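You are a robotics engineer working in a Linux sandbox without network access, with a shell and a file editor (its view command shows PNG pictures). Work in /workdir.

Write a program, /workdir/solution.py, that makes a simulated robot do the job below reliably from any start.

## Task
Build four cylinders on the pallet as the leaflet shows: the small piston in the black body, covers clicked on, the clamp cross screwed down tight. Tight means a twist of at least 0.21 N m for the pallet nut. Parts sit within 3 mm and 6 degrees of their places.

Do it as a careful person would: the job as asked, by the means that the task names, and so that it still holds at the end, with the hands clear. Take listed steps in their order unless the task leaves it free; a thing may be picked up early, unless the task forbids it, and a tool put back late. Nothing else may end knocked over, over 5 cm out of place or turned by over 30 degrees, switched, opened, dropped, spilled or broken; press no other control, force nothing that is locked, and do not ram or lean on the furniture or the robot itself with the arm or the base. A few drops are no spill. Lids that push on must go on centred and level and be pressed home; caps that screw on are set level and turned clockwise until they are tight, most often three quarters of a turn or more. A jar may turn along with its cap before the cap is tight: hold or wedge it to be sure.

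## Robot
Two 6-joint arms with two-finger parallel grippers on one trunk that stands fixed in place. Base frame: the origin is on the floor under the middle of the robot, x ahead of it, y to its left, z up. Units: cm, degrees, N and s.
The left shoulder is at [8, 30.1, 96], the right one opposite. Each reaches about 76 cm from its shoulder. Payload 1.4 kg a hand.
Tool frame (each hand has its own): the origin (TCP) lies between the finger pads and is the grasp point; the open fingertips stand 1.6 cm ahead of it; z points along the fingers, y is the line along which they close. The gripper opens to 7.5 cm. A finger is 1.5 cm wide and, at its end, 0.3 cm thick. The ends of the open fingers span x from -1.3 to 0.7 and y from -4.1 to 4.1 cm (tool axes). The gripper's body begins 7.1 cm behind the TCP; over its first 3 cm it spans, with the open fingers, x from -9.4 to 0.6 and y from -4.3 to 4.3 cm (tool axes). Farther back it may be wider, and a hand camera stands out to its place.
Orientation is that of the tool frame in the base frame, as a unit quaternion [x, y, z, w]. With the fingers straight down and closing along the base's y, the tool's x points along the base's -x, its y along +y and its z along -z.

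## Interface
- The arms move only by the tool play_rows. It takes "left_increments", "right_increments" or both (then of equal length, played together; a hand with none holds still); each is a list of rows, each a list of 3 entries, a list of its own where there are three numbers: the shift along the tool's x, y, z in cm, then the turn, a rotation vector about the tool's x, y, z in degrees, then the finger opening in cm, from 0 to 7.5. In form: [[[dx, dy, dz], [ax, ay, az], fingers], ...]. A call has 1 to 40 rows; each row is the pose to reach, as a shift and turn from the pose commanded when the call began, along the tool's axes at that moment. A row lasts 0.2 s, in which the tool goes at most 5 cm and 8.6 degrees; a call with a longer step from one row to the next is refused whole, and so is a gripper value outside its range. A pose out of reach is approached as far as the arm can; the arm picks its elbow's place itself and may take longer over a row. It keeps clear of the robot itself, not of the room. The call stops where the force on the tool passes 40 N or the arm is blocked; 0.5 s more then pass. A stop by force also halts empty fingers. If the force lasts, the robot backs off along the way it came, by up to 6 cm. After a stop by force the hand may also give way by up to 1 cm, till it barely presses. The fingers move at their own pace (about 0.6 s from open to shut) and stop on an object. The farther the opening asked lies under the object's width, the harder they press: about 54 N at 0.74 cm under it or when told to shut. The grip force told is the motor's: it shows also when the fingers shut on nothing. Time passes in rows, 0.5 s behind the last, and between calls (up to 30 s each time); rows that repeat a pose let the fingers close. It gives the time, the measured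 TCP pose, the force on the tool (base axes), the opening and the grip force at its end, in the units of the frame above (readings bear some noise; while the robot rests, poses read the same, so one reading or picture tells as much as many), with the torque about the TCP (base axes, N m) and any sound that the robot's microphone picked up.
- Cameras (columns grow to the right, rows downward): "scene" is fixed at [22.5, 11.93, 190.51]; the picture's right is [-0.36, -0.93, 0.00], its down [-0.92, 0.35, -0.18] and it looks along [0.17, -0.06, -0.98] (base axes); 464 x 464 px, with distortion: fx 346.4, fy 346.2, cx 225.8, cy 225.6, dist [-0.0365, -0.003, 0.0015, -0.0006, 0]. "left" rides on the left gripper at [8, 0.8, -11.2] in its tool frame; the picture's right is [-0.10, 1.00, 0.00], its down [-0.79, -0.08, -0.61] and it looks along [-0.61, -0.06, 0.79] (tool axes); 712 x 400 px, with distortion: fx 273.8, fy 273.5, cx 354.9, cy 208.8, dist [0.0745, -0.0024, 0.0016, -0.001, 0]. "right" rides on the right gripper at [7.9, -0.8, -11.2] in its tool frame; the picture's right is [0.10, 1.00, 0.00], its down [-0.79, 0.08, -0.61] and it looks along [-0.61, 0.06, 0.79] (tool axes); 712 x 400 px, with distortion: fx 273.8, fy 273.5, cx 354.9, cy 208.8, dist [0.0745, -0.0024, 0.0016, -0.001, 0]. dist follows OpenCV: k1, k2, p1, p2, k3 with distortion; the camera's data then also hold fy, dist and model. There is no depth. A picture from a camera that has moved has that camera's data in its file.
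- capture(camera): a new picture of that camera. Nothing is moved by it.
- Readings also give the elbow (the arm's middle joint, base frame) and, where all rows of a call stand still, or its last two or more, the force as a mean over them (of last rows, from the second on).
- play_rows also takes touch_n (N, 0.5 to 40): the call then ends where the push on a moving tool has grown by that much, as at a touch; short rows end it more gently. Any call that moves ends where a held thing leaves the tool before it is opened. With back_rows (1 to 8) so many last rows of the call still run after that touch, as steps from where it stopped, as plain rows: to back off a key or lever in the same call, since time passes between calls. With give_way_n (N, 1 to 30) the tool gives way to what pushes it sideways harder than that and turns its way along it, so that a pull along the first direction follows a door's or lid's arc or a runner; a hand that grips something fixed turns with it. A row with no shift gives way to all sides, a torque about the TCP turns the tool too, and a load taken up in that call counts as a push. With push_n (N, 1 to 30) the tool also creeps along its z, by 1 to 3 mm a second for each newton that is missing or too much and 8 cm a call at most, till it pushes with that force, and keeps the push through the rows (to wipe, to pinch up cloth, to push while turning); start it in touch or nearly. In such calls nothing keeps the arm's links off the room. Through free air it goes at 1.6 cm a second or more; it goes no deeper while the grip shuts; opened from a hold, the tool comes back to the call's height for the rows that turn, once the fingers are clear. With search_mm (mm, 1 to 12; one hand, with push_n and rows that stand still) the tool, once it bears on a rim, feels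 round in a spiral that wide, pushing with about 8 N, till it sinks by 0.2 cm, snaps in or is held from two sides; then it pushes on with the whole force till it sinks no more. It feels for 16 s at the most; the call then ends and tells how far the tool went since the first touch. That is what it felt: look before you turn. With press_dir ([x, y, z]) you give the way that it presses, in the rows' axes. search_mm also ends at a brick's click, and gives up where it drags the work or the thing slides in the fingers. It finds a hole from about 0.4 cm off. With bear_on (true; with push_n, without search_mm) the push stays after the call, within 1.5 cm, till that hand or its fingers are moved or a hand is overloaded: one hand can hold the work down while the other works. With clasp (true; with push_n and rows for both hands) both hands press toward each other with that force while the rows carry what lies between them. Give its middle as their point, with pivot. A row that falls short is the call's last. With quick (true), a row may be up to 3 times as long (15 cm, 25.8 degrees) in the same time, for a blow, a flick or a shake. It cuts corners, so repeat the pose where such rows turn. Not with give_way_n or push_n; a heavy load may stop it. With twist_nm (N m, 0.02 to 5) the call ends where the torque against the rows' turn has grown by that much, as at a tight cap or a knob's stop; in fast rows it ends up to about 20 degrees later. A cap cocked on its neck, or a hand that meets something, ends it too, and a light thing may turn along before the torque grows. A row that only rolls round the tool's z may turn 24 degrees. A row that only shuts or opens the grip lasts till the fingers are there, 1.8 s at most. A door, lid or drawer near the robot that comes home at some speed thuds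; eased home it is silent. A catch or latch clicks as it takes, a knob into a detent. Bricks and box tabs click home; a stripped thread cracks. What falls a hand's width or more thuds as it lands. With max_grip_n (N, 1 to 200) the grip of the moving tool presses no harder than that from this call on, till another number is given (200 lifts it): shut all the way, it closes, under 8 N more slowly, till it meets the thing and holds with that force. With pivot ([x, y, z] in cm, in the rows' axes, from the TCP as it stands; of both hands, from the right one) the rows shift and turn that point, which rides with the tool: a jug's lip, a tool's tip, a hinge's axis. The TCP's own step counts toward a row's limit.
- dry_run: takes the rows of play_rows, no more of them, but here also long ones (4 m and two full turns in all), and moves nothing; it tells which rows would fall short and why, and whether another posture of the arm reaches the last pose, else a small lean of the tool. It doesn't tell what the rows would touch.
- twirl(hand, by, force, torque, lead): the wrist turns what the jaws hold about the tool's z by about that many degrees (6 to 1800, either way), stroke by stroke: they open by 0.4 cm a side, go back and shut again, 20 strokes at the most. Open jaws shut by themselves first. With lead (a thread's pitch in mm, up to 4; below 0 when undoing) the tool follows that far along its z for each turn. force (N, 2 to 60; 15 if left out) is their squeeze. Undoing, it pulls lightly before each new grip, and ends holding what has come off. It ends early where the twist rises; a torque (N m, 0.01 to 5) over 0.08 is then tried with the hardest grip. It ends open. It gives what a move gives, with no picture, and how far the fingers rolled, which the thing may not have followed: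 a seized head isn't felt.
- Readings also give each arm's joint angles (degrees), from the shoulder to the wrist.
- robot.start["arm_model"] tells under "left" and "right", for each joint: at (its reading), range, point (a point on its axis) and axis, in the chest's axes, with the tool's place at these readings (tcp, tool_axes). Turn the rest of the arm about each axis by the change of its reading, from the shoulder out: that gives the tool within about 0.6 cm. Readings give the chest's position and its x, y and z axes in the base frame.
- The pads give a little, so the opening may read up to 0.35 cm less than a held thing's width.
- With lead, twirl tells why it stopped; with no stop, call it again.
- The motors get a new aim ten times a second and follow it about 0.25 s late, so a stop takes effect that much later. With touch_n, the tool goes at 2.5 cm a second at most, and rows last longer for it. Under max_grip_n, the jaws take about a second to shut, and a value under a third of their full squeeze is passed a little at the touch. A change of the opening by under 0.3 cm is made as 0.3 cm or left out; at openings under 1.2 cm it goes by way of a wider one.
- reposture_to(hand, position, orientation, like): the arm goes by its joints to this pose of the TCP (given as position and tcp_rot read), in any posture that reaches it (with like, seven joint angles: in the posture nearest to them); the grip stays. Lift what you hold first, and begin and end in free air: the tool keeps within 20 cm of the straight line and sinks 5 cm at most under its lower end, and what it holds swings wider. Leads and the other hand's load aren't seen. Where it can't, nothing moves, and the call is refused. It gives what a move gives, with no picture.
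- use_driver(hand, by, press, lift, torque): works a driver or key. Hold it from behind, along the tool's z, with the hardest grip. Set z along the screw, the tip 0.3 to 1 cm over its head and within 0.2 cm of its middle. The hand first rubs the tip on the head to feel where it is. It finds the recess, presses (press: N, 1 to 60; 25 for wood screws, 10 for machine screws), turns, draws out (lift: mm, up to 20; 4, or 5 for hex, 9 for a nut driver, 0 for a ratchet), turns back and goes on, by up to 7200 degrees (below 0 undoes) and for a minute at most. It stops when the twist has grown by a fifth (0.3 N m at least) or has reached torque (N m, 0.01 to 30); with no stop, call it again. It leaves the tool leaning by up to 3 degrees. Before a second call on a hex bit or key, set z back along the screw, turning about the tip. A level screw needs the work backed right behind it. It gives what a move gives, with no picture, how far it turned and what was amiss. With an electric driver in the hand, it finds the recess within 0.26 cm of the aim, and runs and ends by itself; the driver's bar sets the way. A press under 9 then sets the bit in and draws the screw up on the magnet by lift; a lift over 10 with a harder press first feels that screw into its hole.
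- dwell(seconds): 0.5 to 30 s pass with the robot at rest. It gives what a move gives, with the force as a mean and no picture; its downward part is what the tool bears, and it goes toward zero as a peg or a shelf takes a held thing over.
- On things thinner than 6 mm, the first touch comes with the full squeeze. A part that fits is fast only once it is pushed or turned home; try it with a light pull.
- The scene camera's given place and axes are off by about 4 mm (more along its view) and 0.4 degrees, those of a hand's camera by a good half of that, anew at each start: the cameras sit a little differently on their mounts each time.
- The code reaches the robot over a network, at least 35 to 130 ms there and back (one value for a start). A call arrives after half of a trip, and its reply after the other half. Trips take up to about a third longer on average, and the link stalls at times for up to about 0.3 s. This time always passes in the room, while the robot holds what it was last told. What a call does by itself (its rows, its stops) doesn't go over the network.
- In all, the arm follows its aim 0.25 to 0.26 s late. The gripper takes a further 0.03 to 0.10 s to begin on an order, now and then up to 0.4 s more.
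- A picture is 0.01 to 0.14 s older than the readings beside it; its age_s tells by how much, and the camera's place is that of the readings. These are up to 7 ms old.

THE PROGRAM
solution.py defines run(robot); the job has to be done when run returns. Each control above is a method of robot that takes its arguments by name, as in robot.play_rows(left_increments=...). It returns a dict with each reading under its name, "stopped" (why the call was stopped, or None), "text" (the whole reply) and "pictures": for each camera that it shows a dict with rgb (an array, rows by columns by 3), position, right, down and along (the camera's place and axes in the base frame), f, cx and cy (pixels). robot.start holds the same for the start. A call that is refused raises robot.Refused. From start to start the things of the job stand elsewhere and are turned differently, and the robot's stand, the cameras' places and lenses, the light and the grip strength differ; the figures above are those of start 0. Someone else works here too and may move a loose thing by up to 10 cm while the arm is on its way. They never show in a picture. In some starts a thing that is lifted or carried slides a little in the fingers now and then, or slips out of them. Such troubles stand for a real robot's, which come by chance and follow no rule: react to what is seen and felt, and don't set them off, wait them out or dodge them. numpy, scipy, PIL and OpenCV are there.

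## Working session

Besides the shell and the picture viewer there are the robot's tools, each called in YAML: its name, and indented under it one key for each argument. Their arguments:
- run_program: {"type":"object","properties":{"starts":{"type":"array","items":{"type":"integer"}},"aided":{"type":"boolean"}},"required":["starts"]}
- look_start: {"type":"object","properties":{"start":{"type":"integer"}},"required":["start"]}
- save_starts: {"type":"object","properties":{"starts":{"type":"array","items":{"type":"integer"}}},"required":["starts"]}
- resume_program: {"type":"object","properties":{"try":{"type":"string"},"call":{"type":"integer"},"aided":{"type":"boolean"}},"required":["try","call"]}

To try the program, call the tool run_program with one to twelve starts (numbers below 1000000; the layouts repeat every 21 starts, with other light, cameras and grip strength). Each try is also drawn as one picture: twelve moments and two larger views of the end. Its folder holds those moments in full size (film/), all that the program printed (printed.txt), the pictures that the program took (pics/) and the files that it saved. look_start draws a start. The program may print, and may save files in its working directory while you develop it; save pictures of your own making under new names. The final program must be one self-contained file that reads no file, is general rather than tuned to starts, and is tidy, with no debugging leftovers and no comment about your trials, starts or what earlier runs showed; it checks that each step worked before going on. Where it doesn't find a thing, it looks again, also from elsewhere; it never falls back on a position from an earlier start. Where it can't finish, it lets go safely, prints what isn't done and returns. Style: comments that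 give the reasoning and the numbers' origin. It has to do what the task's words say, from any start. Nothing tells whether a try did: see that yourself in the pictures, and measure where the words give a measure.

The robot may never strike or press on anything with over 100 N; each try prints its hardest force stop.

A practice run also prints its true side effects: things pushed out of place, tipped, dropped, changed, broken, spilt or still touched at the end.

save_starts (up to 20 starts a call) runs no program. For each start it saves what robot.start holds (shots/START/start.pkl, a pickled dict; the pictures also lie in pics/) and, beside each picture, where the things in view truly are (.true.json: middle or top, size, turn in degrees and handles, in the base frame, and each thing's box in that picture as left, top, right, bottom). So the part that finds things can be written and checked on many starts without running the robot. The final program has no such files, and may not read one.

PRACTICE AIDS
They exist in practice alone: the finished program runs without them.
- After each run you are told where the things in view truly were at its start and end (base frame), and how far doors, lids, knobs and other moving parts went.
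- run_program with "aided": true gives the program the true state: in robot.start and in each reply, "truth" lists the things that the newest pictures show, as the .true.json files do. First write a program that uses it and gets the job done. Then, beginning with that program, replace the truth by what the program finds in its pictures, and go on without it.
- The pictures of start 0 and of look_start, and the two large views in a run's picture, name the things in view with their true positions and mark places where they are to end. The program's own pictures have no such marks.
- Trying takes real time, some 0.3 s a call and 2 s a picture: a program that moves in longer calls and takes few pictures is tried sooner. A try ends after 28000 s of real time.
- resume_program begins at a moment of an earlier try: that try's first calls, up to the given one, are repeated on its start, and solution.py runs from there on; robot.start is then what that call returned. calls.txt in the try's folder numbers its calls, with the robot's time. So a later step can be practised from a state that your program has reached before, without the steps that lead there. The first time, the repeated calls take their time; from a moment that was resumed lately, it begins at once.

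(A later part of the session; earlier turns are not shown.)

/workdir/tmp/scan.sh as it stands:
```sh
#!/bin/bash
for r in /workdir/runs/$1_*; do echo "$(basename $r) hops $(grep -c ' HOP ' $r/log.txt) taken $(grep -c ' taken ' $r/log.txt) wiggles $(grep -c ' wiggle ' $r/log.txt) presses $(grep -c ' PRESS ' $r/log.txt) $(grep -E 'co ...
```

run_program:
  starts: [2133,2134,2135,2136,2137,2138,2139,2140,2141,2142,2143,2144]

```text
start 2133: the program ran to its end; ended at 925 s after 736 calls; force stops 0; side effects: none; picture: runs/037_start2133/film.png
truly, at the start (base frame, cm): cylinder pallet middle [55.6, 41.3, 78.0], turned 94.0 degrees; cylinder body middle [50.7, 24.0, 75.6], turned -106.0 degrees; large piston middle [62.7, 0.5, 76.3], turned 15.0 degrees; return spring middle [39.1, 4.9, 74.8], turned 24.0 degrees; cylinder body middle [31.4, 4.9, 75.6], turned 62.0 degrees; small piston middle [31.8, -21.3, 76.3], turned 170.0 degrees; return spring middle [41.3, -42.3, 74.8], turned 157.0 degrees; cylinder body middle [33.8, 48.2, 75.6], turned 4.0 degrees; large piston middle [64.8, -24.3, 76.3], turned -19.0 degrees; return spring middle [45.4, -11.6, 74.8], turned -176.0 degrees; cylinder body middle [62.9, 9.8, 75.6], turned -175.0 degrees; large piston middle [42.4, -33.1, 76.3], turned -97.0 degrees; return spring middle [30.8, -13.9, 74.8], turned 107.0 degrees; clamp cross middle [54.6, -16.2, 75.1], turned 21.0 degrees; cylinder cover middle [38.9, 10.6, 74.7], turned 63.0 degrees; cylinder cover middle [31.7, -4.4, 74.7], turned 25.0 degrees
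truly, at the end (base frame, cm): cylinder pallet middle [51.5, 2.0, 79.0], turned -90.0 degrees; cylinder body middle [55.0, 5.3, 77.4], turned -76.0 degrees; large piston middle [48.2, 5.3, 78.5], turned 10.0 degrees; cylinder body middle [54.9, -1.5, 77.4], turned 66.0 degrees; cylinder body middle [48.2, 5.4, 77.4], turned -63.0 degrees; large piston middle [48.2, -1.4, 78.5], turned 11.0 degrees; cylinder body middle [48.1, -1.4, 77.4], turned -156.0 degrees; large piston middle [55.0, 5.3, 78.5], turned -53.0 degrees; clamp cross middle [51.5, 2.0, 81.1], turned -1.0 degrees; cylinder cover middle [55.0, 5.3, 79.2], turned 99.0 degrees; cylinder cover middle [48.1, -1.4, 79.2], turned 15.0 degrees; cylinder cover middle [48.2, 5.4, 79.2], turned 132.0 degrees; cylinder cover middle [54.9, -1.5, 79.2], turned 5.0 degrees; pallet nut middle [51.5, 2.0, 83.5], turned -103.0 degrees; yellow patch lead middle [34.0, 63.0, 74.3]; green patch lead middle [42.2, 63.0, 74.3]
The four cylinders are built: 4 clicks were heard, and the nut took 0.39 N m.
real 1713 cpu 94

start 2134: the program ran to its end; ended at 910 s after 695 calls; force stops 0; side effects: none; picture: runs/037_start2134/film.png
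truly, at the start (base frame, cm): cylinder pallet middle [52.6, 34.4, 78.0], turned 154.0 degrees; cylinder body middle [29.2, 36.2, 75.6], turned -128.0 degrees; large piston middle [32.3, -33.4, 76.3], turned -7.0 degrees; return spring middle [57.4, -40.3, 74.8], turned -80.0 degrees; cylinder body middle [58.0, 7.1, 75.6], turned -97.0 degrees; small piston middle [41.0, -17.1, 76.3], turned -144.0 degrees; return spring middle [24.3, -12.2, 74.8], turned 124.0 degrees; cylinder body middle [35.8, 43.7, 75.6], turned 138.0 degrees; large piston middle [32.0, -3.1, 76.3], turned 159.0 degrees; return spring middle [29.7, -17.3, 74.8], turned -139.0 degrees; cylinder body middle [37.6, 23.9, 75.6], turned -60.0 degrees; large piston middle [29.2, -23.9, 76.3], turned 3.0 degrees; return spring middle [33.7, 8.2, 74.8], turned -161.0 degrees; clamp cross middle [55.5, -27.5, 75.1], turned -107.0 degrees; cylinder cover middle [22.2, 15.2, 74.7], turned -70.0 degrees; cylinder cover middle [52.9, -14.4, 74.7], turned -93.0 degrees
truly, at the end (base frame, cm): cylinder pallet middle [46.5, 2.0, 79.0], turned -90.0 degrees; cylinder body middle [43.1, -1.4, 77.4], turned 172.0 degrees; large piston middle [43.1, -1.4, 78.5], turned 37.0 degrees; cylinder body middle [49.9, -1.4, 77.4], turned -108.0 degrees; small piston middle [49.9, -1.4, 78.5], turned -130.0 degrees; cylinder body middle [43.2, 5.4, 77.4], turned 77.0 degrees; large piston middle [49.9, 5.3, 78.5], turned 179.0 degrees; cylinder body middle [50.0, 5.4, 77.4], turned -31.0 degrees; large piston middle [43.2, 5.4, 78.5], turned 11.0 degrees; clamp cross middle [46.5, 2.0, 81.1], turned -91.0 degrees; cylinder cover middle [43.2, 5.4, 79.2], turned 143.0 degrees; cylinder cover middle [50.0, 5.4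, 79.2], turned -74.0 degrees; cylinder cover middle [43.1, -1.4, 79.2], turned -24.0 degrees; cylinder cover middle [49.9, -1.4, 79.2], turned -142.0 degrees; pallet nut middle [46.5, 2.0, 83.5], turned 32.0 degrees; green patch lead middle [37.2, 63.0, 74.3]
The four cylinders are built: 4 clicks were heard, and the nut took 0.42 N m.
real 1725 cpu 91

start 2135: the program ran to its end; ended at 903 s after 694 calls; force stops 0; side effects: none; picture: runs/037_start2135/film.png
truly, at the start (base frame, cm): cylinder pallet middle [48.0, 26.4, 78.0], turned 177.0 degrees; cylinder body middle [35.4, 38.8, 75.6], turned -7.0 degrees; large piston middle [34.7, 2.0, 76.3], turned 49.0 degrees; return spring middle [33.1, 13.2, 74.8], turned 65.0 degrees; cylinder body middle [29.4, 19.5, 75.6], turned -89.0 degrees; small piston middle [39.9, -35.6, 76.3], turned 67.0 degrees; return spring middle [52.7, -29.8, 74.8], turned 50.0 degrees; cylinder body middle [48.8, 44.5, 75.6], turned -147.0 degrees; large piston middle [27.9, -11.9, 76.3], turned -136.0 degrees; return spring middle [31.5, -7.2, 74.8], turned -176.0 degrees; cylinder body middle [37.9, 52.4, 75.6], turned 36.0 degrees; large piston middle [48.1, -23.6, 76.3], turned -37.0 degrees; return spring middle [43.9, -30.1, 74.8], turned -42.0 degrees; clamp cross middle [40.5, -12.2, 75.1], turned -163.0 degrees; cylinder cover middle [58.6, 8.6, 74.7], turned 102.0 degrees; cylinder cover middle [31.4, 31.6, 74.7], turned 43.0 degrees
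truly, at the end (base frame, cm): cylinder pallet middle [46.5, 7.0, 79.0], turned -90.0 degrees; cylinder body middle [43.1, 3.6, 77.4], turned -23.0 degrees; large piston middle [50.0, 10.3, 78.5], turned 68.0 degrees; cylinder body middle [49.8, 3.5, 77.4], turned -70.0 degrees; small piston middle [49.9, 3.5, 78.5], turned 116.0 degrees; cylinder body middle [43.2, 10.4, 77.4], turned 161.0 degrees; large piston middle [43.2, 10.4, 78.5], turned -102.0 degrees; cylinder body middle [50.0, 10.3, 77.4], turned 16.0 degrees; large piston middle [43.1, 3.6, 78.5], turned -11.0 degrees; clamp cross middle [46.5, 7.0, 81.1], turned 179.0 degrees; cylinder cover middle [50.0, 10.3, 79.2], turned 132.0 degrees; cylinder cover middle [43.2, 10.4, 79.2], turned -22.0 degrees; cylinder cover middle [43.1, 3.6, 79.2], turned 169.0 degrees; cylinder cover middle [49.8, 3.5, 79.2], turned 46.0 degrees; pallet nut middle [46.5, 7.0, 83.5], turned -122.0 degrees; green patch lead middle [37.2, 68.0, 74.3]
The four cylinders are built: 4 clicks were heard, and the nut took 0.41 N m.
real 1618 cpu 92

start 2136: the program ran to its end; ended at 992 s after 744 calls; force stops 0; side effects: none; picture: runs/037_start2136/film.png
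truly, at the start (base frame, cm): cylinder pallet middle [54.1, 40.7, 78.0], turned -2.0 degrees; cylinder body middle [54.0, 25.5, 75.6], turned 136.0 degrees; large piston middle [65.6, 4.5, 76.3], turned 27.0 degrees; return spring middle [48.7, -35.7, 74.8], turned 11.0 degrees; cylinder body middle [33.6, 14.5, 75.6], turned 177.0 degrees; small piston middle [37.3, -7.8, 76.3], turned -154.0 degrees; return spring middle [32.6, -10.2, 74.8], turned 62.0 degrees; cylinder body middle [38.2, 33.2, 75.6], turned -121.0 degrees; large piston middle [55.3, -31.6, 76.3], turned -94.0 degrees; return spring middle [29.7, -41.4, 74.8], turned 141.0 degrees; cylinder body middle [37.7, 8.0, 75.6], turned -32.0 degrees; large piston middle [41.0, -15.6, 76.3], turned 57.0 degrees; return spring middle [50.5, -22.6, 74.8], turned -139.0 degrees; clamp cross middle [75.5, -25.6, 75.1], turned -52.0 degrees; cylinder cover middle [30.8, -22.0, 74.7], turned -105.0 degrees; cylinder cover middle [38.0, -2.3, 74.7], turned -69.0 degrees
truly, at the end (base frame, cm): cylinder pallet middle [51.5, 2.0, 79.0], turned -90.0 degrees; cylinder body middle [48.1, -1.4, 77.4], turned 142.0 degrees; large piston middle [48.1, -1.4, 78.5], turned 16.0 degrees; cylinder body middle [54.9, -1.5, 77.4], turned -164.0 degrees; cylinder body middle [48.2, 5.4, 77.4], turned -155.0 degrees; large piston middle [48.2, 5.4, 78.5], turned -53.0 degrees; cylinder body middle [55.0, 5.3, 77.4], turned -81.0 degrees; large piston middle [55.0, 5.3, 78.5], turned 83.0 degrees; clamp cross middle [51.5, 2.0, 81.1], turned -2.0 degrees; cylinder cover middle [48.1, -1.4, 79.2], turned -105.0 degrees; cylinder cover middle [54.9, -1.5, 79.2], turned -59.0 degrees; cylinder cover middle [55.0, 5.3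, 79.2], turned -64.0 degrees; cylinder cover middle [48.2, 5.4, 79.2], turned -97.0 degrees; pallet nut middle [51.5, 2.0, 83.5], turned -54.0 degrees
The four cylinders are built: 4 clicks were heard, and the nut took 0.36 N m.
real 1706 cpu 86

start 2137: the program ran to its end; ended at 2047 s after 977 calls; force stops 0; side effects: none; picture: runs/037_start2137/film.png
truly, at the start (base frame, cm): cylinder pallet middle [51.7, 25.1, 78.0], turned -99.0 degrees; cylinder body middle [39.3, 20.8, 75.6], turned -152.0 degrees; large piston middle [51.1, -17.9, 76.3], turned 37.0 degrees; return spring middle [32.8, -10.0, 74.8], turned -23.0 degrees; cylinder body middle [64.3, -3.6, 75.6], turned -168.0 degrees; small piston middle [63.6, -16.0, 76.3], turned 96.0 degrees; return spring middle [53.3, -29.3, 74.8], turned 74.0 degrees; cylinder body middle [32.3, 34.6, 75.6], turned 11.0 degrees; large piston middle [37.0, -39.6, 76.3], turned 112.0 degrees; return spring middle [64.1, -9.4, 74.8], turned -170.0 degrees; cylinder body middle [40.4, 10.9, 75.6], turned -37.0 degrees; large piston middle [70.1, -29.7, 76.3], turned -141.0 degrees; return spring middle [29.5, -26.2, 74.8], turned 111.0 degrees; clamp cross middle [59.5, -39.7, 75.1], turned 148.0 degrees; cylinder cover middle [60.3, 9.9, 74.7], turned -55.0 degrees; cylinder cover middle [37.8, 2.6, 74.7], turned 100.0 degrees
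truly, at the end (base frame, cm): cylinder pallet middle [52.4, 24.6, 78.0], turned -98.0 degrees; cylinder body middle [39.3, 20.8, 75.6], turned -152.0 degrees; large piston middle [51.1, -17.9, 76.3], turned 37.0 degrees; return spring middle [32.8, -10.0, 74.8], turned -23.0 degrees; cylinder body middle [64.3, -3.6, 75.6], turned -168.0 degrees; small piston middle [63.6, -16.0, 76.3], turned 96.0 degrees; return spring middle [53.3, -29.3, 74.8], turned 74.0 degrees; cylinder body middle [32.3, 34.6, 75.6], turned 11.0 degrees; large piston middle [37.0, -39.6, 76.3], turned 112.0 degrees; return spring middle [64.1, -9.4, 74.8], turned -170.0 degrees; cylinder body middle [40.4, 10.9, 75.6], turned -37.0 degrees; large piston middle [70.1, -29.7, 76.3], turned -141.0 degrees; return spring middle [29.5, -26.2, 74.8], turned 111.0 degrees; clamp cross middle [59.5, -39.7, 75.1], turned 148.0 degrees; cylinder cover middle [60.3, 9.9, 74.7], turned -55.0 degrees; cylinder cover middle [37.8, 2.6, 74.7], turned 100.0 degrees
Stopped, since the pallet doesn't go in.  Not done: the pallet on the pins, the bodies in their rings, the pistons, the springs, the covers clicked on, the clamp cross, the nut screwed tight.
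real 3228 cpu 880

start 2138: the program ran to its end; ended at 858 s after 691 calls; force stops 0; side effects: none; picture: runs/037_start2138/film.png
truly, at the start (base frame, cm): cylinder pallet middle [50.0, 37.1, 78.0], turned 118.0 degrees; cylinder body middle [35.0, 28.9, 75.6], turned -136.0 degrees; large piston middle [58.8, 13.6, 76.3], turned 51.0 degrees; return spring middle [25.9, -15.4, 74.8], turned 29.0 degrees; cylinder body middle [42.6, 22.7, 75.6], turned 174.0 degrees; small piston middle [32.4, -9.7, 76.3], turned -5.0 degrees; return spring middle [31.9, 6.0, 74.8], turned 67.0 degrees; cylinder body middle [23.6, 28.1, 75.6], turned 166.0 degrees; large piston middle [27.0, -9.5, 76.3], turned 68.0 degrees; return spring middle [43.6, -8.9, 74.8], turned 89.0 degrees; cylinder body middle [56.8, 20.9, 75.6], turned 48.0 degrees; large piston middle [36.0, -14.5, 76.3], turned -57.0 degrees; return spring middle [49.3, -8.5, 74.8], turned -151.0 degrees; clamp cross middle [42.6, -27.7, 75.1], turned 94.0 degrees; cylinder cover middle [32.1, 18.7, 74.7], turned 114.0 degrees; cylinder cover middle [28.0, 41.7, 74.7], turned -160.0 degrees
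truly, at the end (base frame, cm): cylinder pallet middle [46.5, 7.0, 79.0], turned -90.0 degrees; cylinder body middle [43.1, 3.6, 77.4], turned -137.0 degrees; large piston middle [43.0, 3.6, 78.5], turned 35.0 degrees; cylinder body middle [49.9, 3.6, 77.4], turned 148.0 degrees; small piston middle [49.8, 3.6, 78.5], turned 16.0 degrees; cylinder body middle [43.2, 10.4, 77.4], turned 91.0 degrees; large piston middle [50.0, 10.4, 78.5], turned 103.0 degrees; cylinder body middle [49.9, 10.4, 77.4], turned 72.0 degrees; large piston middle [43.1, 10.5, 78.5], turned -28.0 degrees; clamp cross middle [46.5, 7.0, 81.1], turned 90.0 degrees; cylinder cover middle [49.9, 10.4, 79.2], turned 139.0 degrees; cylinder cover middle [49.9, 3.6, 79.2], turned 124.0 degrees; cylinder cover middle [43.2, 10.4, 79.2], turned -89.0 degrees; cylinder cover middle [43.1, 3.6, 79.2], turned 82.0 degrees; pallet nut middle [46.5, 7.0, 83.5], turned 47.0 degrees; yellow patch lead middle [29.0, 68.0, 74.3]
The four cylinders are built: 4 clicks were heard, and the nut took 0.38 N m.
real 1531 cpu 86

start 2139: the program ran to its end; ended at 868 s after 691 calls; force stops 0; side effects: none; picture: runs/037_start2139/film.png
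truly, at the start (base frame, cm): cylinder pallet middle [53.3, 28.3, 78.0], turned 91.0 degrees; cylinder body middle [40.1, 22.7, 75.6], turned 18.0 degrees; large piston middle [36.9, -10.5, 76.3], turned -7.0 degrees; return spring middle [35.5, 15.3, 74.8], turned 138.0 degrees; cylinder body middle [62.0, 12.6, 75.6], turned 41.0 degrees; small piston middle [38.6, 8.4, 76.3], turned -74.0 degrees; return spring middle [48.6, -10.4, 74.8], turned -3.0 degrees; cylinder body middle [61.1, 44.9, 75.6], turned -112.0 degrees; large piston middle [48.6, -6.2, 76.3], turned 21.0 degrees; return spring middle [33.9, -4.7, 74.8], turned -106.0 degrees; cylinder body middle [34.8, 39.5, 75.6], turned -164.0 degrees; large piston middle [56.7, -9.8, 76.3], turned -116.0 degrees; return spring middle [39.5, -27.2, 74.8], turned -111.0 degrees; clamp cross middle [57.8, -25.2, 75.1], turned -19.0 degrees; cylinder cover middle [33.0, -17.0, 74.7], turned 165.0 degrees; cylinder cover middle [46.1, -23.6, 74.7], turned -38.0 degrees
truly, at the end (base frame, cm): cylinder pallet middle [51.5, 7.0, 79.0], turned -90.0 degrees; cylinder body middle [48.0, 3.6, 77.4], turned 28.0 degrees; large piston middle [54.9, 10.3, 78.5], turned 23.0 degrees; cylinder body middle [54.8, 3.6, 77.4], turned 15.0 degrees; small piston middle [54.8, 3.6, 78.5], turned -70.0 degrees; cylinder body middle [48.1, 10.4, 77.4], turned -152.0 degrees; large piston middle [48.1, 10.4, 78.5], turned 36.0 degrees; cylinder body middle [54.9, 10.3, 77.4], turned -168.0 degrees; large piston middle [48.0, 3.6, 78.5], turned -97.0 degrees; clamp cross middle [51.5, 7.0, 81.1], turned -1.0 degrees; cylinder cover middle [54.9, 10.3, 79.2], turned -135.0 degrees; cylinder cover middle [48.0, 3.6, 79.2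], turned -9.0 degrees; cylinder cover middle [54.8, 3.6, 79.2], turned -8.0 degrees; cylinder cover middle [48.1, 10.4, 79.2], turned 41.0 degrees; pallet nut middle [51.5, 7.0, 83.5], turned 109.0 degrees; green patch lead middle [50.4, 68.0, 74.3]
The four cylinders are built: 4 clicks were heard, and the nut took 0.37 N m.
real 1564 cpu 86

start 2140: the program ran to its end; ended at 892 s after 699 calls; force stops 0; side effects: none; picture: runs/037_start2140/film.png
truly, at the start (base frame, cm): cylinder pallet middle [54.7, 48.5, 78.0], turned -55.0 degrees; cylinder body middle [56.0, 28.8, 75.6], turned 4.0 degrees; large piston middle [45.7, -15.8, 76.3], turned -25.0 degrees; return spring middle [54.7, -5.3, 74.8], turned -167.0 degrees; cylinder body middle [39.9, 26.6, 75.6], turned -72.0 degrees; small piston middle [45.2, -30.1, 76.3], turned 174.0 degrees; return spring middle [39.3, 12.1, 74.8], turned 178.0 degrees; cylinder body middle [30.9, 43.1, 75.6], turned 134.0 degrees; large piston middle [65.1, -20.8, 76.3], turned 160.0 degrees; cylinder body middle [32.3, 9.0, 75.6], turned -174.0 degrees; large piston middle [39.8, -15.7, 76.3], turned -142.0 degrees; return spring middle [38.6, -29.7, 74.8], turned 108.0 degrees; clamp cross middle [54.1, -13.8, 75.1], turned 92.0 degrees; cylinder cover middle [35.1, 0.7, 74.7], turned 81.0 degrees; cylinder cover middle [33.0, -8.2, 74.7], turned 46.0 degrees; cylinder cover middle [49.4, -3.4, 74.7], turned -139.0 degrees
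truly, at the end (base frame, cm): cylinder pallet middle [51.5, 12.0, 79.0], turned -90.0 degrees; cylinder body middle [55.0, 15.3, 77.4], turned 18.0 degrees; large piston middle [48.2, 15.3, 78.5], turned -1.0 degrees; cylinder body middle [54.8, 8.5, 77.4], turned -97.0 degrees; small piston middle [54.9, 8.5, 78.5], turned -146.0 degrees; cylinder body middle [48.2, 15.3, 77.4], turned 84.0 degrees; large piston middle [48.1, 8.5, 78.5], turned -178.0 degrees; cylinder body middle [48.1, 8.5, 77.4], turned 172.0 degrees; clamp cross middle [51.5, 12.0, 81.1], turned 89.0 degrees; cylinder cover middle [55.0, 15.3, 79.2], turned 131.0 degrees; cylinder cover middle [54.8, 8.5, 79.2], turned 76.0 degrees; cylinder cover middle [48.1, 8.5, 79.2], turned -129.0 degrees; cylinder cover middle [48.2, 15.3, 79.2], turned -104.0 degrees; pallet nut middle [51.5, 12.0, 83.5], turned 37.0 degrees; yellow patch lead middle [34.0, 73.0, 74.3]; green patch lead middle [42.2, 73.0, 74.3]
The four cylinders are built: 4 clicks were heard, and the nut took 0.37 N m.
real 1612 cpu 85

start 2141: the program ran to its end; ended at 916 s after 697 calls; force stops 0; side effects: none; picture: runs/037_start2141/film.png
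truly, at the start (base frame, cm): cylinder pallet middle [60.3, 42.5, 78.0], turned 80.0 degrees; cylinder body middle [34.5, 45.0, 75.6], turned 141.0 degrees; large piston middle [42.3, -20.6, 76.3], turned -133.0 degrees; return spring middle [57.5, -27.2, 74.8], turned 127.0 degrees; cylinder body middle [58.8, 25.9, 75.6], turned -147.0 degrees; small piston middle [42.6, -25.5, 76.3], turned -134.0 degrees; return spring middle [30.4, -9.7, 74.8], turned 178.0 degrees; cylinder body middle [47.4, 31.1, 75.6], turned -134.0 degrees; large piston middle [57.7, -9.5, 76.3], turned -163.0 degrees; return spring middle [54.5, -17.0, 74.8], turned -158.0 degrees; cylinder body middle [30.5, 10.7, 75.6], turned 70.0 degrees; large piston middle [41.0, 7.8, 76.3], turned -81.0 degrees; return spring middle [56.1, -20.7, 74.8], turned -112.0 degrees; clamp cross middle [39.4, -10.6, 75.1], turned 115.0 degrees; cylinder cover middle [33.8, 0.7, 74.7], turned -77.0 degrees; cylinder cover middle [60.7, 18.6, 74.7], turned -152.0 degrees
truly, at the end (base frame, cm): cylinder pallet middle [51.5, 7.0, 79.0], turned -90.0 degrees; cylinder body middle [54.9, 10.3, 77.4], turned 131.0 degrees; large piston middle [48.0, 3.6, 78.5], turned -109.0 degrees; cylinder body middle [54.9, 3.5, 77.4], turned -173.0 degrees; small piston middle [54.8, 3.5, 78.5], turned -104.0 degrees; cylinder body middle [48.2, 10.3, 77.4], turned -159.0 degrees; large piston middle [48.2, 10.3, 78.5], turned -139.0 degrees; cylinder body middle [48.1, 3.6, 77.4], turned 49.0 degrees; large piston middle [54.9, 10.3, 78.5], turned -70.0 degrees; clamp cross middle [51.5, 6.9, 81.1], turned 179.0 degrees; cylinder cover middle [54.9, 3.5, 79.2], turned -62.0 degrees; cylinder cover middle [48.1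, 3.6, 79.2], turned -163.0 degrees; cylinder cover middle [54.9, 10.3, 79.2], turned -179.0 degrees; cylinder cover middle [48.2, 10.3, 79.2], turned -94.0 degrees; pallet nut middle [51.5, 7.0, 83.5], turned -179.0 degrees; yellow patch lead middle [34.0, 68.0, 74.3]
The four cylinders are built: 4 clicks were heard, and the nut took 0.48 N m.
real 1602 cpu 89

start 2142: the program ran to its end; ended at 929 s after 681 calls; force stops 0; side effects: none; picture: runs/037_start2142/film.png
truly, at the start (base frame, cm): cylinder pallet middle [58.7, 44.2, 78.0], turned 17.0 degrees; cylinder body middle [35.8, 37.7, 75.6], turned -153.0 degrees; large piston middle [51.9, -32.7, 76.3], turned -146.0 degrees; return spring middle [36.0, -24.6, 74.8], turned -107.0 degrees; cylinder body middle [61.1, 28.0, 75.6], turned -14.0 degrees; small piston middle [44.5, -23.7, 76.3], turned 100.0 degrees; return spring middle [64.9, -19.4, 74.8], turned -88.0 degrees; cylinder body middle [29.3, 57.8, 75.6], turned -97.0 degrees; large piston middle [46.4, -9.7, 76.3], turned -125.0 degrees; return spring middle [40.2, -27.4, 74.8], turned 115.0 degrees; cylinder body middle [44.1, 53.0, 75.6], turned -168.0 degrees; large piston middle [39.6, -18.5, 76.3], turned 65.0 degrees; return spring middle [29.2, -23.9, 74.8], turned 2.0 degrees; clamp cross middle [54.8, -15.8, 75.1], turned -177.0 degrees; cylinder cover middle [44.1, 28.6, 74.7], turned 111.0 degrees; cylinder cover middle [55.9, -0.4, 74.7], turned 9.0 degrees
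truly, at the end (base frame, cm): cylinder pallet middle [51.5, 12.0, 79.0], turned -90.0 degrees; cylinder body middle [48.1, 8.6, 77.4], turned -169.0 degrees; large piston middle [48.0, 8.6, 78.5], turned -101.0 degrees; cylinder body middle [54.8, 8.6, 77.4], turned -39.0 degrees; cylinder body middle [48.1, 15.4, 77.4], turned -168.0 degrees; large piston middle [54.9, 15.4, 78.5], turned -95.0 degrees; cylinder body middle [54.9, 15.4, 77.4], turned 175.0 degrees; large piston middle [48.2, 15.4, 78.5], turned 100.0 degrees; clamp cross middle [51.5, 12.0, 81.1], turned 180.0 degrees; cylinder cover middle [48.1, 15.4, 79.2], turned 90.0 degrees; cylinder cover middle [48.1, 8.6, 79.2], turned -31.0 degrees; cylinder cover middle [54.8, 8.6, 79.2], turned -58.0 degrees; cylinder cover middle [54.9, 15.4, 79.2], turned 26.0 degrees; pallet nut middle [51.5, 12.0, 83.5], turned 89.0 degrees; yellow patch lead middle [34.0, 73.0, 74.3]
The four cylinders are built: 4 clicks were heard, and the nut took 0.36 N m.
real 1608 cpu 84

start 2143: the program ran to its end; ended at 1092 s after 841 calls; force stops 0; side effects: none; picture: runs/037_start2143/film.png
truly, at the start (base frame, cm): cylinder pallet middle [56.9, 26.0, 78.0], turned 94.0 degrees; cylinder body middle [44.6, 35.3, 75.6], turned 94.0 degrees; large piston middle [42.3, -32.3, 76.3], turned -118.0 degrees; return spring middle [33.7, -32.3, 74.8], turned 137.0 degrees; cylinder body middle [43.4, 22.6, 75.6], turned 54.0 degrees; small piston middle [41.3, 14.1, 76.3], turned 121.0 degrees; return spring middle [46.9, -0.9, 74.8], turned 4.0 degrees; cylinder body middle [62.5, 38.6, 75.6], turned 81.0 degrees; large piston middle [52.2, -42.8, 76.3], turned -156.0 degrees; return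 spring middle [39.6, -27.8, 74.8], turned 13.0 degrees; cylinder body middle [68.3, 4.4, 75.6], turned -68.0 degrees; large piston middle [44.3, -41.1, 76.3], turned -149.0 degrees; return spring middle [38.2, -35.4, 74.8], turned -87.0 degrees; clamp cross middle [62.0, -24.1, 75.1], turned -141.0 degrees; cylinder cover middle [49.8, 41.8, 74.7], turned 107.0 degrees; cylinder cover middle [43.0, -7.4, 74.7], turned -166.0 degrees
truly, at the end (base frame, cm): cylinder pallet middle [56.5, 2.0, 79.0], turned -90.0 degrees; cylinder body middle [53.1, -1.4, 77.4], turned 62.0 degrees; large piston middle [53.1, -1.4, 78.5], turned -83.0 degrees; cylinder body middle [59.9, -1.4, 77.4], turned 73.0 degrees; small piston middle [60.0, -1.4, 78.5], turned 101.0 degrees; cylinder body middle [53.2, 5.4, 77.4], turned 46.0 degrees; large piston middle [60.0, 5.3, 78.5], turned -101.0 degrees; cylinder body middle [60.0, 5.4, 77.4], turned -109.0 degrees; large piston middle [53.2, 5.4, 78.5], turned -99.0 degrees; clamp cross middle [56.5, 2.0, 81.1], turned -91.0 degrees; cylinder cover middle [59.9, -1.4, 79.2], turned 62.0 degrees; cylinder cover middle [60.0, 5.4, 79.2], turned -167.0 degrees; cylinder cover middle [53.1, -1.4, 79.2], turned 18.0 degrees; cylinder cover middle [53.2, 5.4, 79.2], turned 123.0 degrees; pallet nut middle [56.5, 2.0, 83.5], turned 133.0 degrees; green patch lead middle [47.2, 63.0, 74.3]
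The four cylinders are built: 4 clicks were heard, and the nut took 0.39 N m.
real 1891 cpu 104

start 2144: the program ran to its end; ended at 1094 s after 945 calls; force stops 2, the hardest at 40 N; side effects: none; picture: runs/037_start2144/film.png
truly, at the start (base frame, cm): cylinder pallet middle [69.1, 33.3, 78.0], turned -127.0 degrees; cylinder body middle [43.2, 20.2, 75.6], turned -144.0 degrees; large piston middle [57.0, 10.3, 76.3], turned 115.0 degrees; return spring middle [37.9, -35.3, 74.8], turned 71.0 degrees; cylinder body middle [50.1, 15.5, 75.6], turned 178.0 degrees; small piston middle [52.0, -41.9, 76.3], turned 39.0 degrees; return spring middle [44.4, -39.7, 74.8], turned 51.0 degrees; cylinder body middle [41.0, 29.8, 75.6], turned -64.0 degrees; large piston middle [40.2, -28.3, 76.3], turned -42.0 degrees; return spring middle [60.7, -37.6, 74.8], turned 150.0 degrees; cylinder body middle [36.2, 38.0, 75.6], turned -64.0 degrees; large piston middle [36.3, -43.2, 76.3], turned -120.0 degrees; return spring middle [72.9, -35.6, 74.8], turned 137.0 degrees; clamp cross middle [59.3, -23.6, 75.1], turned 100.0 degrees; cylinder cover middle [42.0, -6.1, 74.7], turned 91.0 degrees; cylinder cover middle [63.8, 18.7, 74.7], turned -95.0 degrees
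truly, at the end (base frame, cm): cylinder pallet middle [56.5, -3.0, 79.0], turned -90.0 degrees; cylinder body middle [60.0, 0.3, 77.4], turned 158.0 degrees; large piston middle [53.2, 0.3, 78.5], turned 99.0 degrees; cylinder body middle [59.9, -6.5, 77.4], turned -148.0 degrees; small piston middle [59.9, -6.5, 78.5], turned 79.0 degrees; cylinder body middle [53.2, 0.3, 77.4], turned -97.0 degrees; large piston middle [53.1, -6.4, 78.5], turned -22.0 degrees; cylinder body middle [53.1, -6.4, 77.4], turned -88.0 degrees; large piston middle [59.9, 0.2, 78.5], turned -63.0 degrees; clamp cross middle [56.5, -3.1, 81.1], turned 89.0 degrees; cylinder cover middle [59.9, -6.5, 79.2], turned 106.0 degrees; cylinder cover middle [53.1, -6.4, 79.2], turned -99.0 degrees; cylinder cover middle [53.2, 0.3, 79.2], turned -135.0 degrees; cylinder cover middle [60.0, 0.3, 79.2], turned 129.0 degrees; pallet nut middle [56.5, -3.0, 83.5], turned -90.0 degrees; yellow patch lead middle [39.0, 58.0, 74.3]
The four cylinders are built: 4 clicks were heard, and the nut took 0.43 N m.
real 2123 cpu 100
```

```bash
cd /workdir && bash tmp/scan.sh 037 | grep -v twist_n | cut -c1-140; awk -F'[][ ]' '$2>=36 && $2<=62' runs/037_start2137/log.txt | sed -E 's/ +/ /g' | grep -v "drift\|looked for" | cut -c1-200
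```

```text
037_start2133 hops 19 taken 19 wiggles 2 presses 4 
037_start2134 hops 19 taken 19 wiggles 2 presses 4 
037_start2135 hops 19 taken 19 wiggles 2 presses 4 
     [291 314] STANCE 0.75 75.0 0.25
037_start2136 hops 19 taken 19 wiggles 3 presses 4 
037_start2137 hops 8 taken 8 wiggles 96 presses 0 
     [195 379] FAILURE the pallet doesn't go in
     [311 658] FAILURE the pallet doesn't go in
     [432 827] FAILURE the pallet doesn't go in
     [541 1087] FAILURE the pallet doesn't go in
     [656 1375] FAILURE the pallet doesn't go in
     [763 1530] FAILURE the pallet doesn't go in
     [872 1788] FAILURE the pallet doesn't go in
     [974 2041] FAILURE the pallet doesn't go in
     [974 2041] TROUBLE the pallet doesn't go in 
037_start2138 hops 20 taken 19 wiggles 1 presses 4 
     [144 138] FAILURE the hand met something over the silver body
037_start2139 hops 19 taken 19 wiggles 2 presses 4 
     [291 282] STANCE 0.72 75.0 1.45
037_start2140 hops 19 taken 19 wiggles 4 presses 4 
     [680 870] l 17 rows [52.15 12.08 84.81] lag [0. 0. 0.] F [ 0.8 -0.9 0.8] T [ 0.14 -0.09 -0.03] w 3.08 {'twist_
037_start2141 hops 19 taken 19 wiggles 3 presses 4 counts [('silver body', 2)]
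037_start2142 hops 19 taken 19 wiggles 0 presses 4 
     [284 306] STANCE 0.70 73.0 2.31
     [669 915] l 17 rows [51.69 11.9 84.77] lag [0. 0. 0.] F [-1.8 -0.4 -0.2] T [ 0.13 -0.08 -0.11] w 3.06 {'twist_
037_start2143 hops 23 taken 22 wiggles 7 presses 4 
     [113 121] FAILURE something is under the pallet
     [312 349] STANCE 0.74 55.0 1.53
     [373 412] STANCE 0.79 50.8 2.81
037_start2144 hops 21 taken 20 wiggles 8 presses 5 
     [588 561] r 5 rows [59.1 -0.3 82.66] lag [0. 0. 0.] F [2.9 1.4 0. ] T [-0.01 -0.05 0.02] w 2.51 ['stops so far
     [591 564] r 16 rows [57.94 -0.9 81.24] lag [0. 0. 0.] F [-2.1 -1.6 -0.7] T [-0.04 -0.02 0.01] w 2.51 ['stops s
     [596 572] r 3 rows [58.72 -0.4 81.78] lag [0. 0. 0.] F [-6.6 -3.7 2.6] T [ 0.04 -0.1 -0.03] w 2.51 ['stops so 
[37 29] r 7 rows [ 36.65 -42.22 95.23] lag [-0.05 -0.14 -0.23] F [-1.3 1.1 -1.2] T [ 0. 0. -0.02] w 7.5 
[40 31] r 5 rows [ 51.14 -32.4 95.29] lag [-0.2 0.04 -0.29] F [-6.2 -0.4 -2.3] T [-0.01 0.02 0. ] w 7.5 
[43 33] r 5 rows [ 33.33 -42.5 96.97] lag [-0.14 -0.18 0.03] F [ 3.5 -1.2 1.7] T [-0.02 -0.03 -0.05] w 7.5 
[43 33] mount [ 0.17 -0. -0.34 0.08 0.33 0.14]
[43 33] look shift [-0.05 0.13 -0.23] [ 1.21 -0.02 -0.16] basepl:0.98/192
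[43 33] look shift [-0.28 0.23 -0.05] [ 0.44 -0.34 0.33] basepl:0.96/183 cover:0.75/32 cover:0.96/47 blackb:0.98/29 smallp:0.99/19 spring:1.00/8 spring:0.84/11 spring:0.98/9
[43 33] look shift [0.19 0.07 0.01] [ 0.01 -0.58 0.38] basepl:0.98/86 cover:0.95/41 spring:0.98/8 pallet:0.81/301 cover:0.67/21 redbod:0.99/26
[43 33] look shift [ 0.21 -0.07 0.11] [-0.17 -0.14 0.09] basepl:0.89/26 cover:0.84/31 spring:0.98/8 pallet:0.70/228 redbod:0.98/56 silver:0.84/34
[43 33] look shift [-0. -0.01 -0.14] [-0.52 0.2 -0.05] cover:0.60/5 pallet:0.70/405 redbod:1.00/16 silver:1.00/17
[43 33] look shift [ 0.01 -0.05 0.06] [-0.09 0.04 -0.01] basepl:0.97/56 cover:0.79/33 blackb:0.98/35 pallet:0.73/387
[43 33] look shift [-0.68 -0.08 -0.19] [-1.01 -0.47 -1.96] basepl:0.95/210 cover:0.70/33 cover:0.93/42 blackb:0.98/39 smallp:0.97/42 spring:0.88/13 pallet:0.34/90 redbod:0.97/48 redbod:0.99/40
[43 33] look shift [ 0.1 0.27 -0.05] [ 0.12 0.1 -0.1 ] basepl:0.95/198 cover:0.69/32 cover:0.92/48 blackb:1.00/6 smallp:0.98/32 spring:0.97/10 pallet:0.75/135 redbod:0.98/39 largep:0.85/41 redbod:0.96
[43 33] look shift [0.1 0.21 0.06] [ 0.25 -0.09 -0.04] basepl:0.92/66 cover:0.93/42 spring:0.84/11 spring:0.71/12 cover:0.78/31 redbod:0.93/26 largep:0.80/23 silver:0.85/20
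[43 33] look shift [-0.27 0.15 0.02] [0.3 0.02 0.08] basepl:0.94/53 cover:0.75/31 spring:0.78/13 spring:0.79/12 cover:0.91/44 redbod:0.94/37 largep:0.86/40 spring:0.19/12 spring:0.96/7
[43 33] look shift [-0.46 -0.29 -0.03] [0.06 0.14 0.09] basepl:0.97/34 smallp:0.99/28 cover:0.88/40 largep:0.79/34 spring:0.80/10 nut:0.91/33 largep:0.51/52
[43 33] look shift [-0.02 0.05 0.09] [ 0.13 -0.09 -0.04] basepl:0.98/79 blackb:0.98/39 smallp:0.99/36 spring:0.93/10 largep:0.77/44 spring:0.90/14 nut:1.00/14 cover:1.00/15 largep:0.90/39
[43 33] counts []
[43 33] HOP pallet [52.01 24.91] left cost 0.4 tilt 25 yaw 25 Grip lean 0 to 0 [51. -3.23 75. ] True
[44 45] l 11 rows [51.78 24.94 85.37] lag [ 0.05 -0.11 -0.2 ] F [ 0.1 -0.3 0. ] T [ 0. 0.02 -0.02] w 3.42 
[46 45] look shift [-0.02 0.03 0. ] [-0.12 0.06 0.01] cover:0.90/49 pallet:0.73/549
[46 45] gap 10.105739 miss [-0.09 0.18 7.6 ]
[47 48] l 6 rows [51.89 24.74 78.48] lag [-0. -0.08 -0.41] F [ 0.9 -0.1 0. ] T [0. 0.01 0.01] w 3.42 
[48 48] l 2 rows [51.97 24.71 77.72] lag [-0.13 -0.01 -0.36] F [ 1.6 -0.2 1.1] T [ 0. 0.07 -0.02] w 3.42 
[49 49] l 1 rows [51.83 24.98 77.57] lag [-0.1 -0.21 -0.15] F [ 3.5 -1.7 -0.5] T [0.04 0.05 0.03] w 3.42 
[50 50] l 1 rows [51.73 24.75 77.57] lag [ 0.02 -0.17 0.05] F [-0.6 0.1 -2.8] T [ 0.02 -0.04 -0.02] w 3.42 
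[51 51] l 1 rows [51.65 24.72 77.57] lag [ 0.22 -0.1 0.26] F [ 0.7 0. -0.1] T [-0.01 0. 0. ] w 3.42 
[53 51] look shift [-0.05 -0.04 -0.06] [-0.05 0.11 -0.03] cover:0.89/52 pallet:0.71/710
[53 51] gap 10.105739 miss [-0.24 -0.1 -0.26]
[54 52] l 1 rows [52.09 24.64 78.05] lag [-0.03 0.04 -0.01] F [-0.5 0.3 -0.6] T [ 0.01 0.01 -0.02] w 3.42 
[55 53] l 1 rows [52.03 24.78 77.9 ] lag [-0.23 0.04 -0.14] F [ 0.3 -0.1 -0.1] T [-0.02 -0.01 -0.01] w 3.42 
[56 54] l 1 rows [51.66 24.74 77.55] lag [-0.05 0.09 0.08] F [-0.4 -0.1 0.1] T [-0.01 0.04 0.01] w 3.42 
[57 55] l 1 rows [51.71 24.84 77.59] lag [0.09 0.04 0.27] F [ 0.1 1. -0.7] T [ 0. -0.01 0.03] w 3.42 
[58 56] l 1 rows [51.71 24.82 77.62] lag [0.09 0.06 0.24] F [-0.3 0. 0. ] T [-0.06 -0.08 0.02] w 1.53 
[58 56] taken pallet width 1.53 off [ 0.02 -0.09 0.78]
[59 57] l 3 rows [51.06 24.98 77.85] lag [ 0.75 -0.1 1.25] F [-0.7 -0.4 -1.5] T [ 0.01 -0.04 0. ] w 1.53 
[61 57] hold share 0.73/719 surprise 1.4 loose [ 0.07 0.04 0.02 0.11 -0.07 0.01] used [ 0.06 0.03 0.01 0.11 -0.09 0.01]
[61 57] look shift [-0.05 -0.05 -0.02] [ 0.01 0.02 -0.06] *pallet:0.73/719 cover:0.83/53
[62 62] l 17 rows [50.62 -2.61 82.07] lag [ 0.67 -0.69 1.02] F [-0.8 1.3 -3.2] T [0.02 0.05 0. ] w 1.53 
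```

```bash
cd /workdir && awk -F'[][ ]' '$2>=62 && $2<=195' runs/037_start2137/log.txt | sed -E 's/ +/ /g' | grep -E "m4|down to|hold" | cut -c1-130 | head -36; ls runs/037_start2137/look | sed -n 1,12p | tr '\n' ' '; python - <<'E'
import cv2,numpy as np,glob,os
F=sorted(glob.glob('/workdir/runs/037_start2137/look/*.jpg'))
ims=[]
for f in (F[1],F[2],F[4],F[5]):
    im=cv2.imread(f); im=cv2.resize(im[150:800,200:1220],None,fx=.75,fy=.75,interpolation=cv2.INTER_AREA)
    cv2.putText(im,os.path.basename(f),(5,20),0,0.7,(0,255,255),2); ims.append(im)
cv2.imwrite('/workdir/tmp/a.png',np.vstack([np.hstack(ims[i:i+2]) for i in (0,2)]))
E
```

```text
[64 62] hold share 0.70/715 surprise 1.3 loose [ 0.06 0.04 0.02 0.1 -0.02 0.02] used [ 0.05 0.03 0.02 0.09 -0.03 0.02]
[68 70] hold share 0.69/719 surprise 1.3 loose [0.06 0.04 0.02 0.1 0. 0.01] used [ 0.05 0.03 0.01 0.1 -0.02 0.01]
[70 78] m4 [-0.02 -0.06 0.16]
[71 79] down to 1.9099999999999997 [ 0.09 -0.2 0.46]
[73 85] down to 1.9099999999999997 [-0.02 -0.19 0.43]
[75 85] hold share 0.70/719 surprise 1.4 loose [ 0.07 0.04 0.02 0.22 -0.15 -0.01] used [ 0.06 0.04 0.02 0.21 -0.16 -0.01]
[77 98] down to 1.9099999999999997 [ 0.09 -0.25 0.51]
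[80 99] hold share 0.68/717 surprise 1.5 loose [ 0.08 0.05 0.02 0.27 -0.24 -0.03] used [ 0.07 0.04 0.02 0.26 -0.24 -0.03]
[84 108] hold share 0.69/717 surprise 1.5 loose [ 0.08 0.05 0.02 0.29 -0.22 -0.03] used [ 0.07 0.04 0.02 0.28 -0.23 -0.03]
[86 116] m4 [-0.03 0.04 -0.11]
[87 118] down to 1.9099999999999997 [ 0.12 -0.09 0.51]
[89 123] down to 1.9099999999999997 [ 0.18 -0.06 0.51]
[91 123] hold share 0.71/720 surprise 1.8 loose [ 0.08 0.05 0.02 0.37 -0.33 -0.05] used [ 0.07 0.05 0.02 0.35 -0.33 -0.05]
[93 135] down to 1.9099999999999997 [ 0.14 -0.16 0.45]
[96 137] hold share 0.69/715 surprise 1.9 loose [ 0.09 0.05 0.02 0.42 -0.43 -0.07] used [ 0.08 0.05 0.02 0.4 -0.43 -0.07]
[100 145] hold share 0.69/719 surprise 1.9 loose [ 0.08 0.05 0.02 0.43 -0.4 -0.06] used [ 0.07 0.05 0.02 0.41 -0.4 -0.06]
[102 154] m4 [0.15 0.01 0.03]
[105 156] hold share 0.69/719 surprise 2.0 loose [ 0.08 0.06 0.02 0.46 -0.39 -0.07] used [ 0.07 0.05 0.02 0.43 -0.39 -0.07]
[109 165] hold share 0.69/717 surprise 2.0 loose [ 0.08 0.06 0.02 0.47 -0.38 -0.07] used [ 0.07 0.05 0.02 0.44 -0.39 -0.07]
[111 174] m4 [-0.07 -0.06 -0.06]
[112 175] down to 1.9099999999999997 [ 0.12 -0.05 0.43]
[114 180] down to 1.9099999999999997 [ 0.12 -0.05 0.44]
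[115 180] hold share 0.72/724 surprise 2.0 loose [ 0.08 0.06 0.02 0.49 -0.38 -0.07] used [ 0.07 0.05 0.02 0.46 -0.38 -0.07]
[117 193] down to 1.9099999999999997 [ 0.15 -0.05 0.45]
[119 194] hold share 0.68/722 surprise 2.0 loose [ 0.08 0.06 0.02 0.5 -0.35 -0.06] used [ 0.07 0.05 0.02 0.47 -0.35 -0.06]
[122 202] hold share 0.68/726 surprise 2.1 loose [ 0.08 0.06 0.02 0.51 -0.35 -0.06] used [ 0.07 0.05 0.02 0.48 -0.36 -0.06]
[124 210] m4 [ 0.08 -0.01 -0.09]
[125 211] down to 1.9099999999999997 [ 0.15 -0.18 0.45]
[127 216] down to 1.9099999999999997 [ 0.26 -0.12 0.44]
[128 216] hold share 0.69/733 surprise 2.6 loose [ 0.1 0.07 0.02 0.62 -0.61 -0.1 ] used [ 0.09 0.06 0.02 0.58 -0.61 -0.1 ]
[130 228] down to 1.9099999999999997 [ 0.29 -0.14 0.44]
[132 229] hold share 0.68/731 surprise 2.7 loose [ 0.1 0.06 0.02 0.62 -0.66 -0.1 ] used [ 0.09 0.06 0.02 0.59 -0.65 -0.1 ]
[135 237] hold share 0.70/735 surprise 2.7 loose [ 0.1 0.07 0.02 0.64 -0.64 -0.1 ] used [ 0.09 0.06 0.02 0.6 -0.63 -0.1 ]
[137 244] m4 [ 0.01 -0.14 0.24]
[139 246] hold share 0.67/732 surprise 2.7 loose [ 0.1 0.07 0.02 0.65 -0.63 -0.1 ] used [ 0.09 0.06 0.02 0.61 -0.62 -0.1 ]
[142 253] hold share 0.67/738 surprise 2.8 loose [ 0.1 0.07 0.02 0.68 -0.62 -0.09] used [ 0.09 0.06 0.02 0.64 -0.62 -0.09]
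0043.jpg 0046.jpg 0053.jpg 0061.jpg 0064.jpg 0068.jpg 0075.jpg 0080.jpg 0084.jpg 0091.jpg 0096.jpg 0100.jpg 
```

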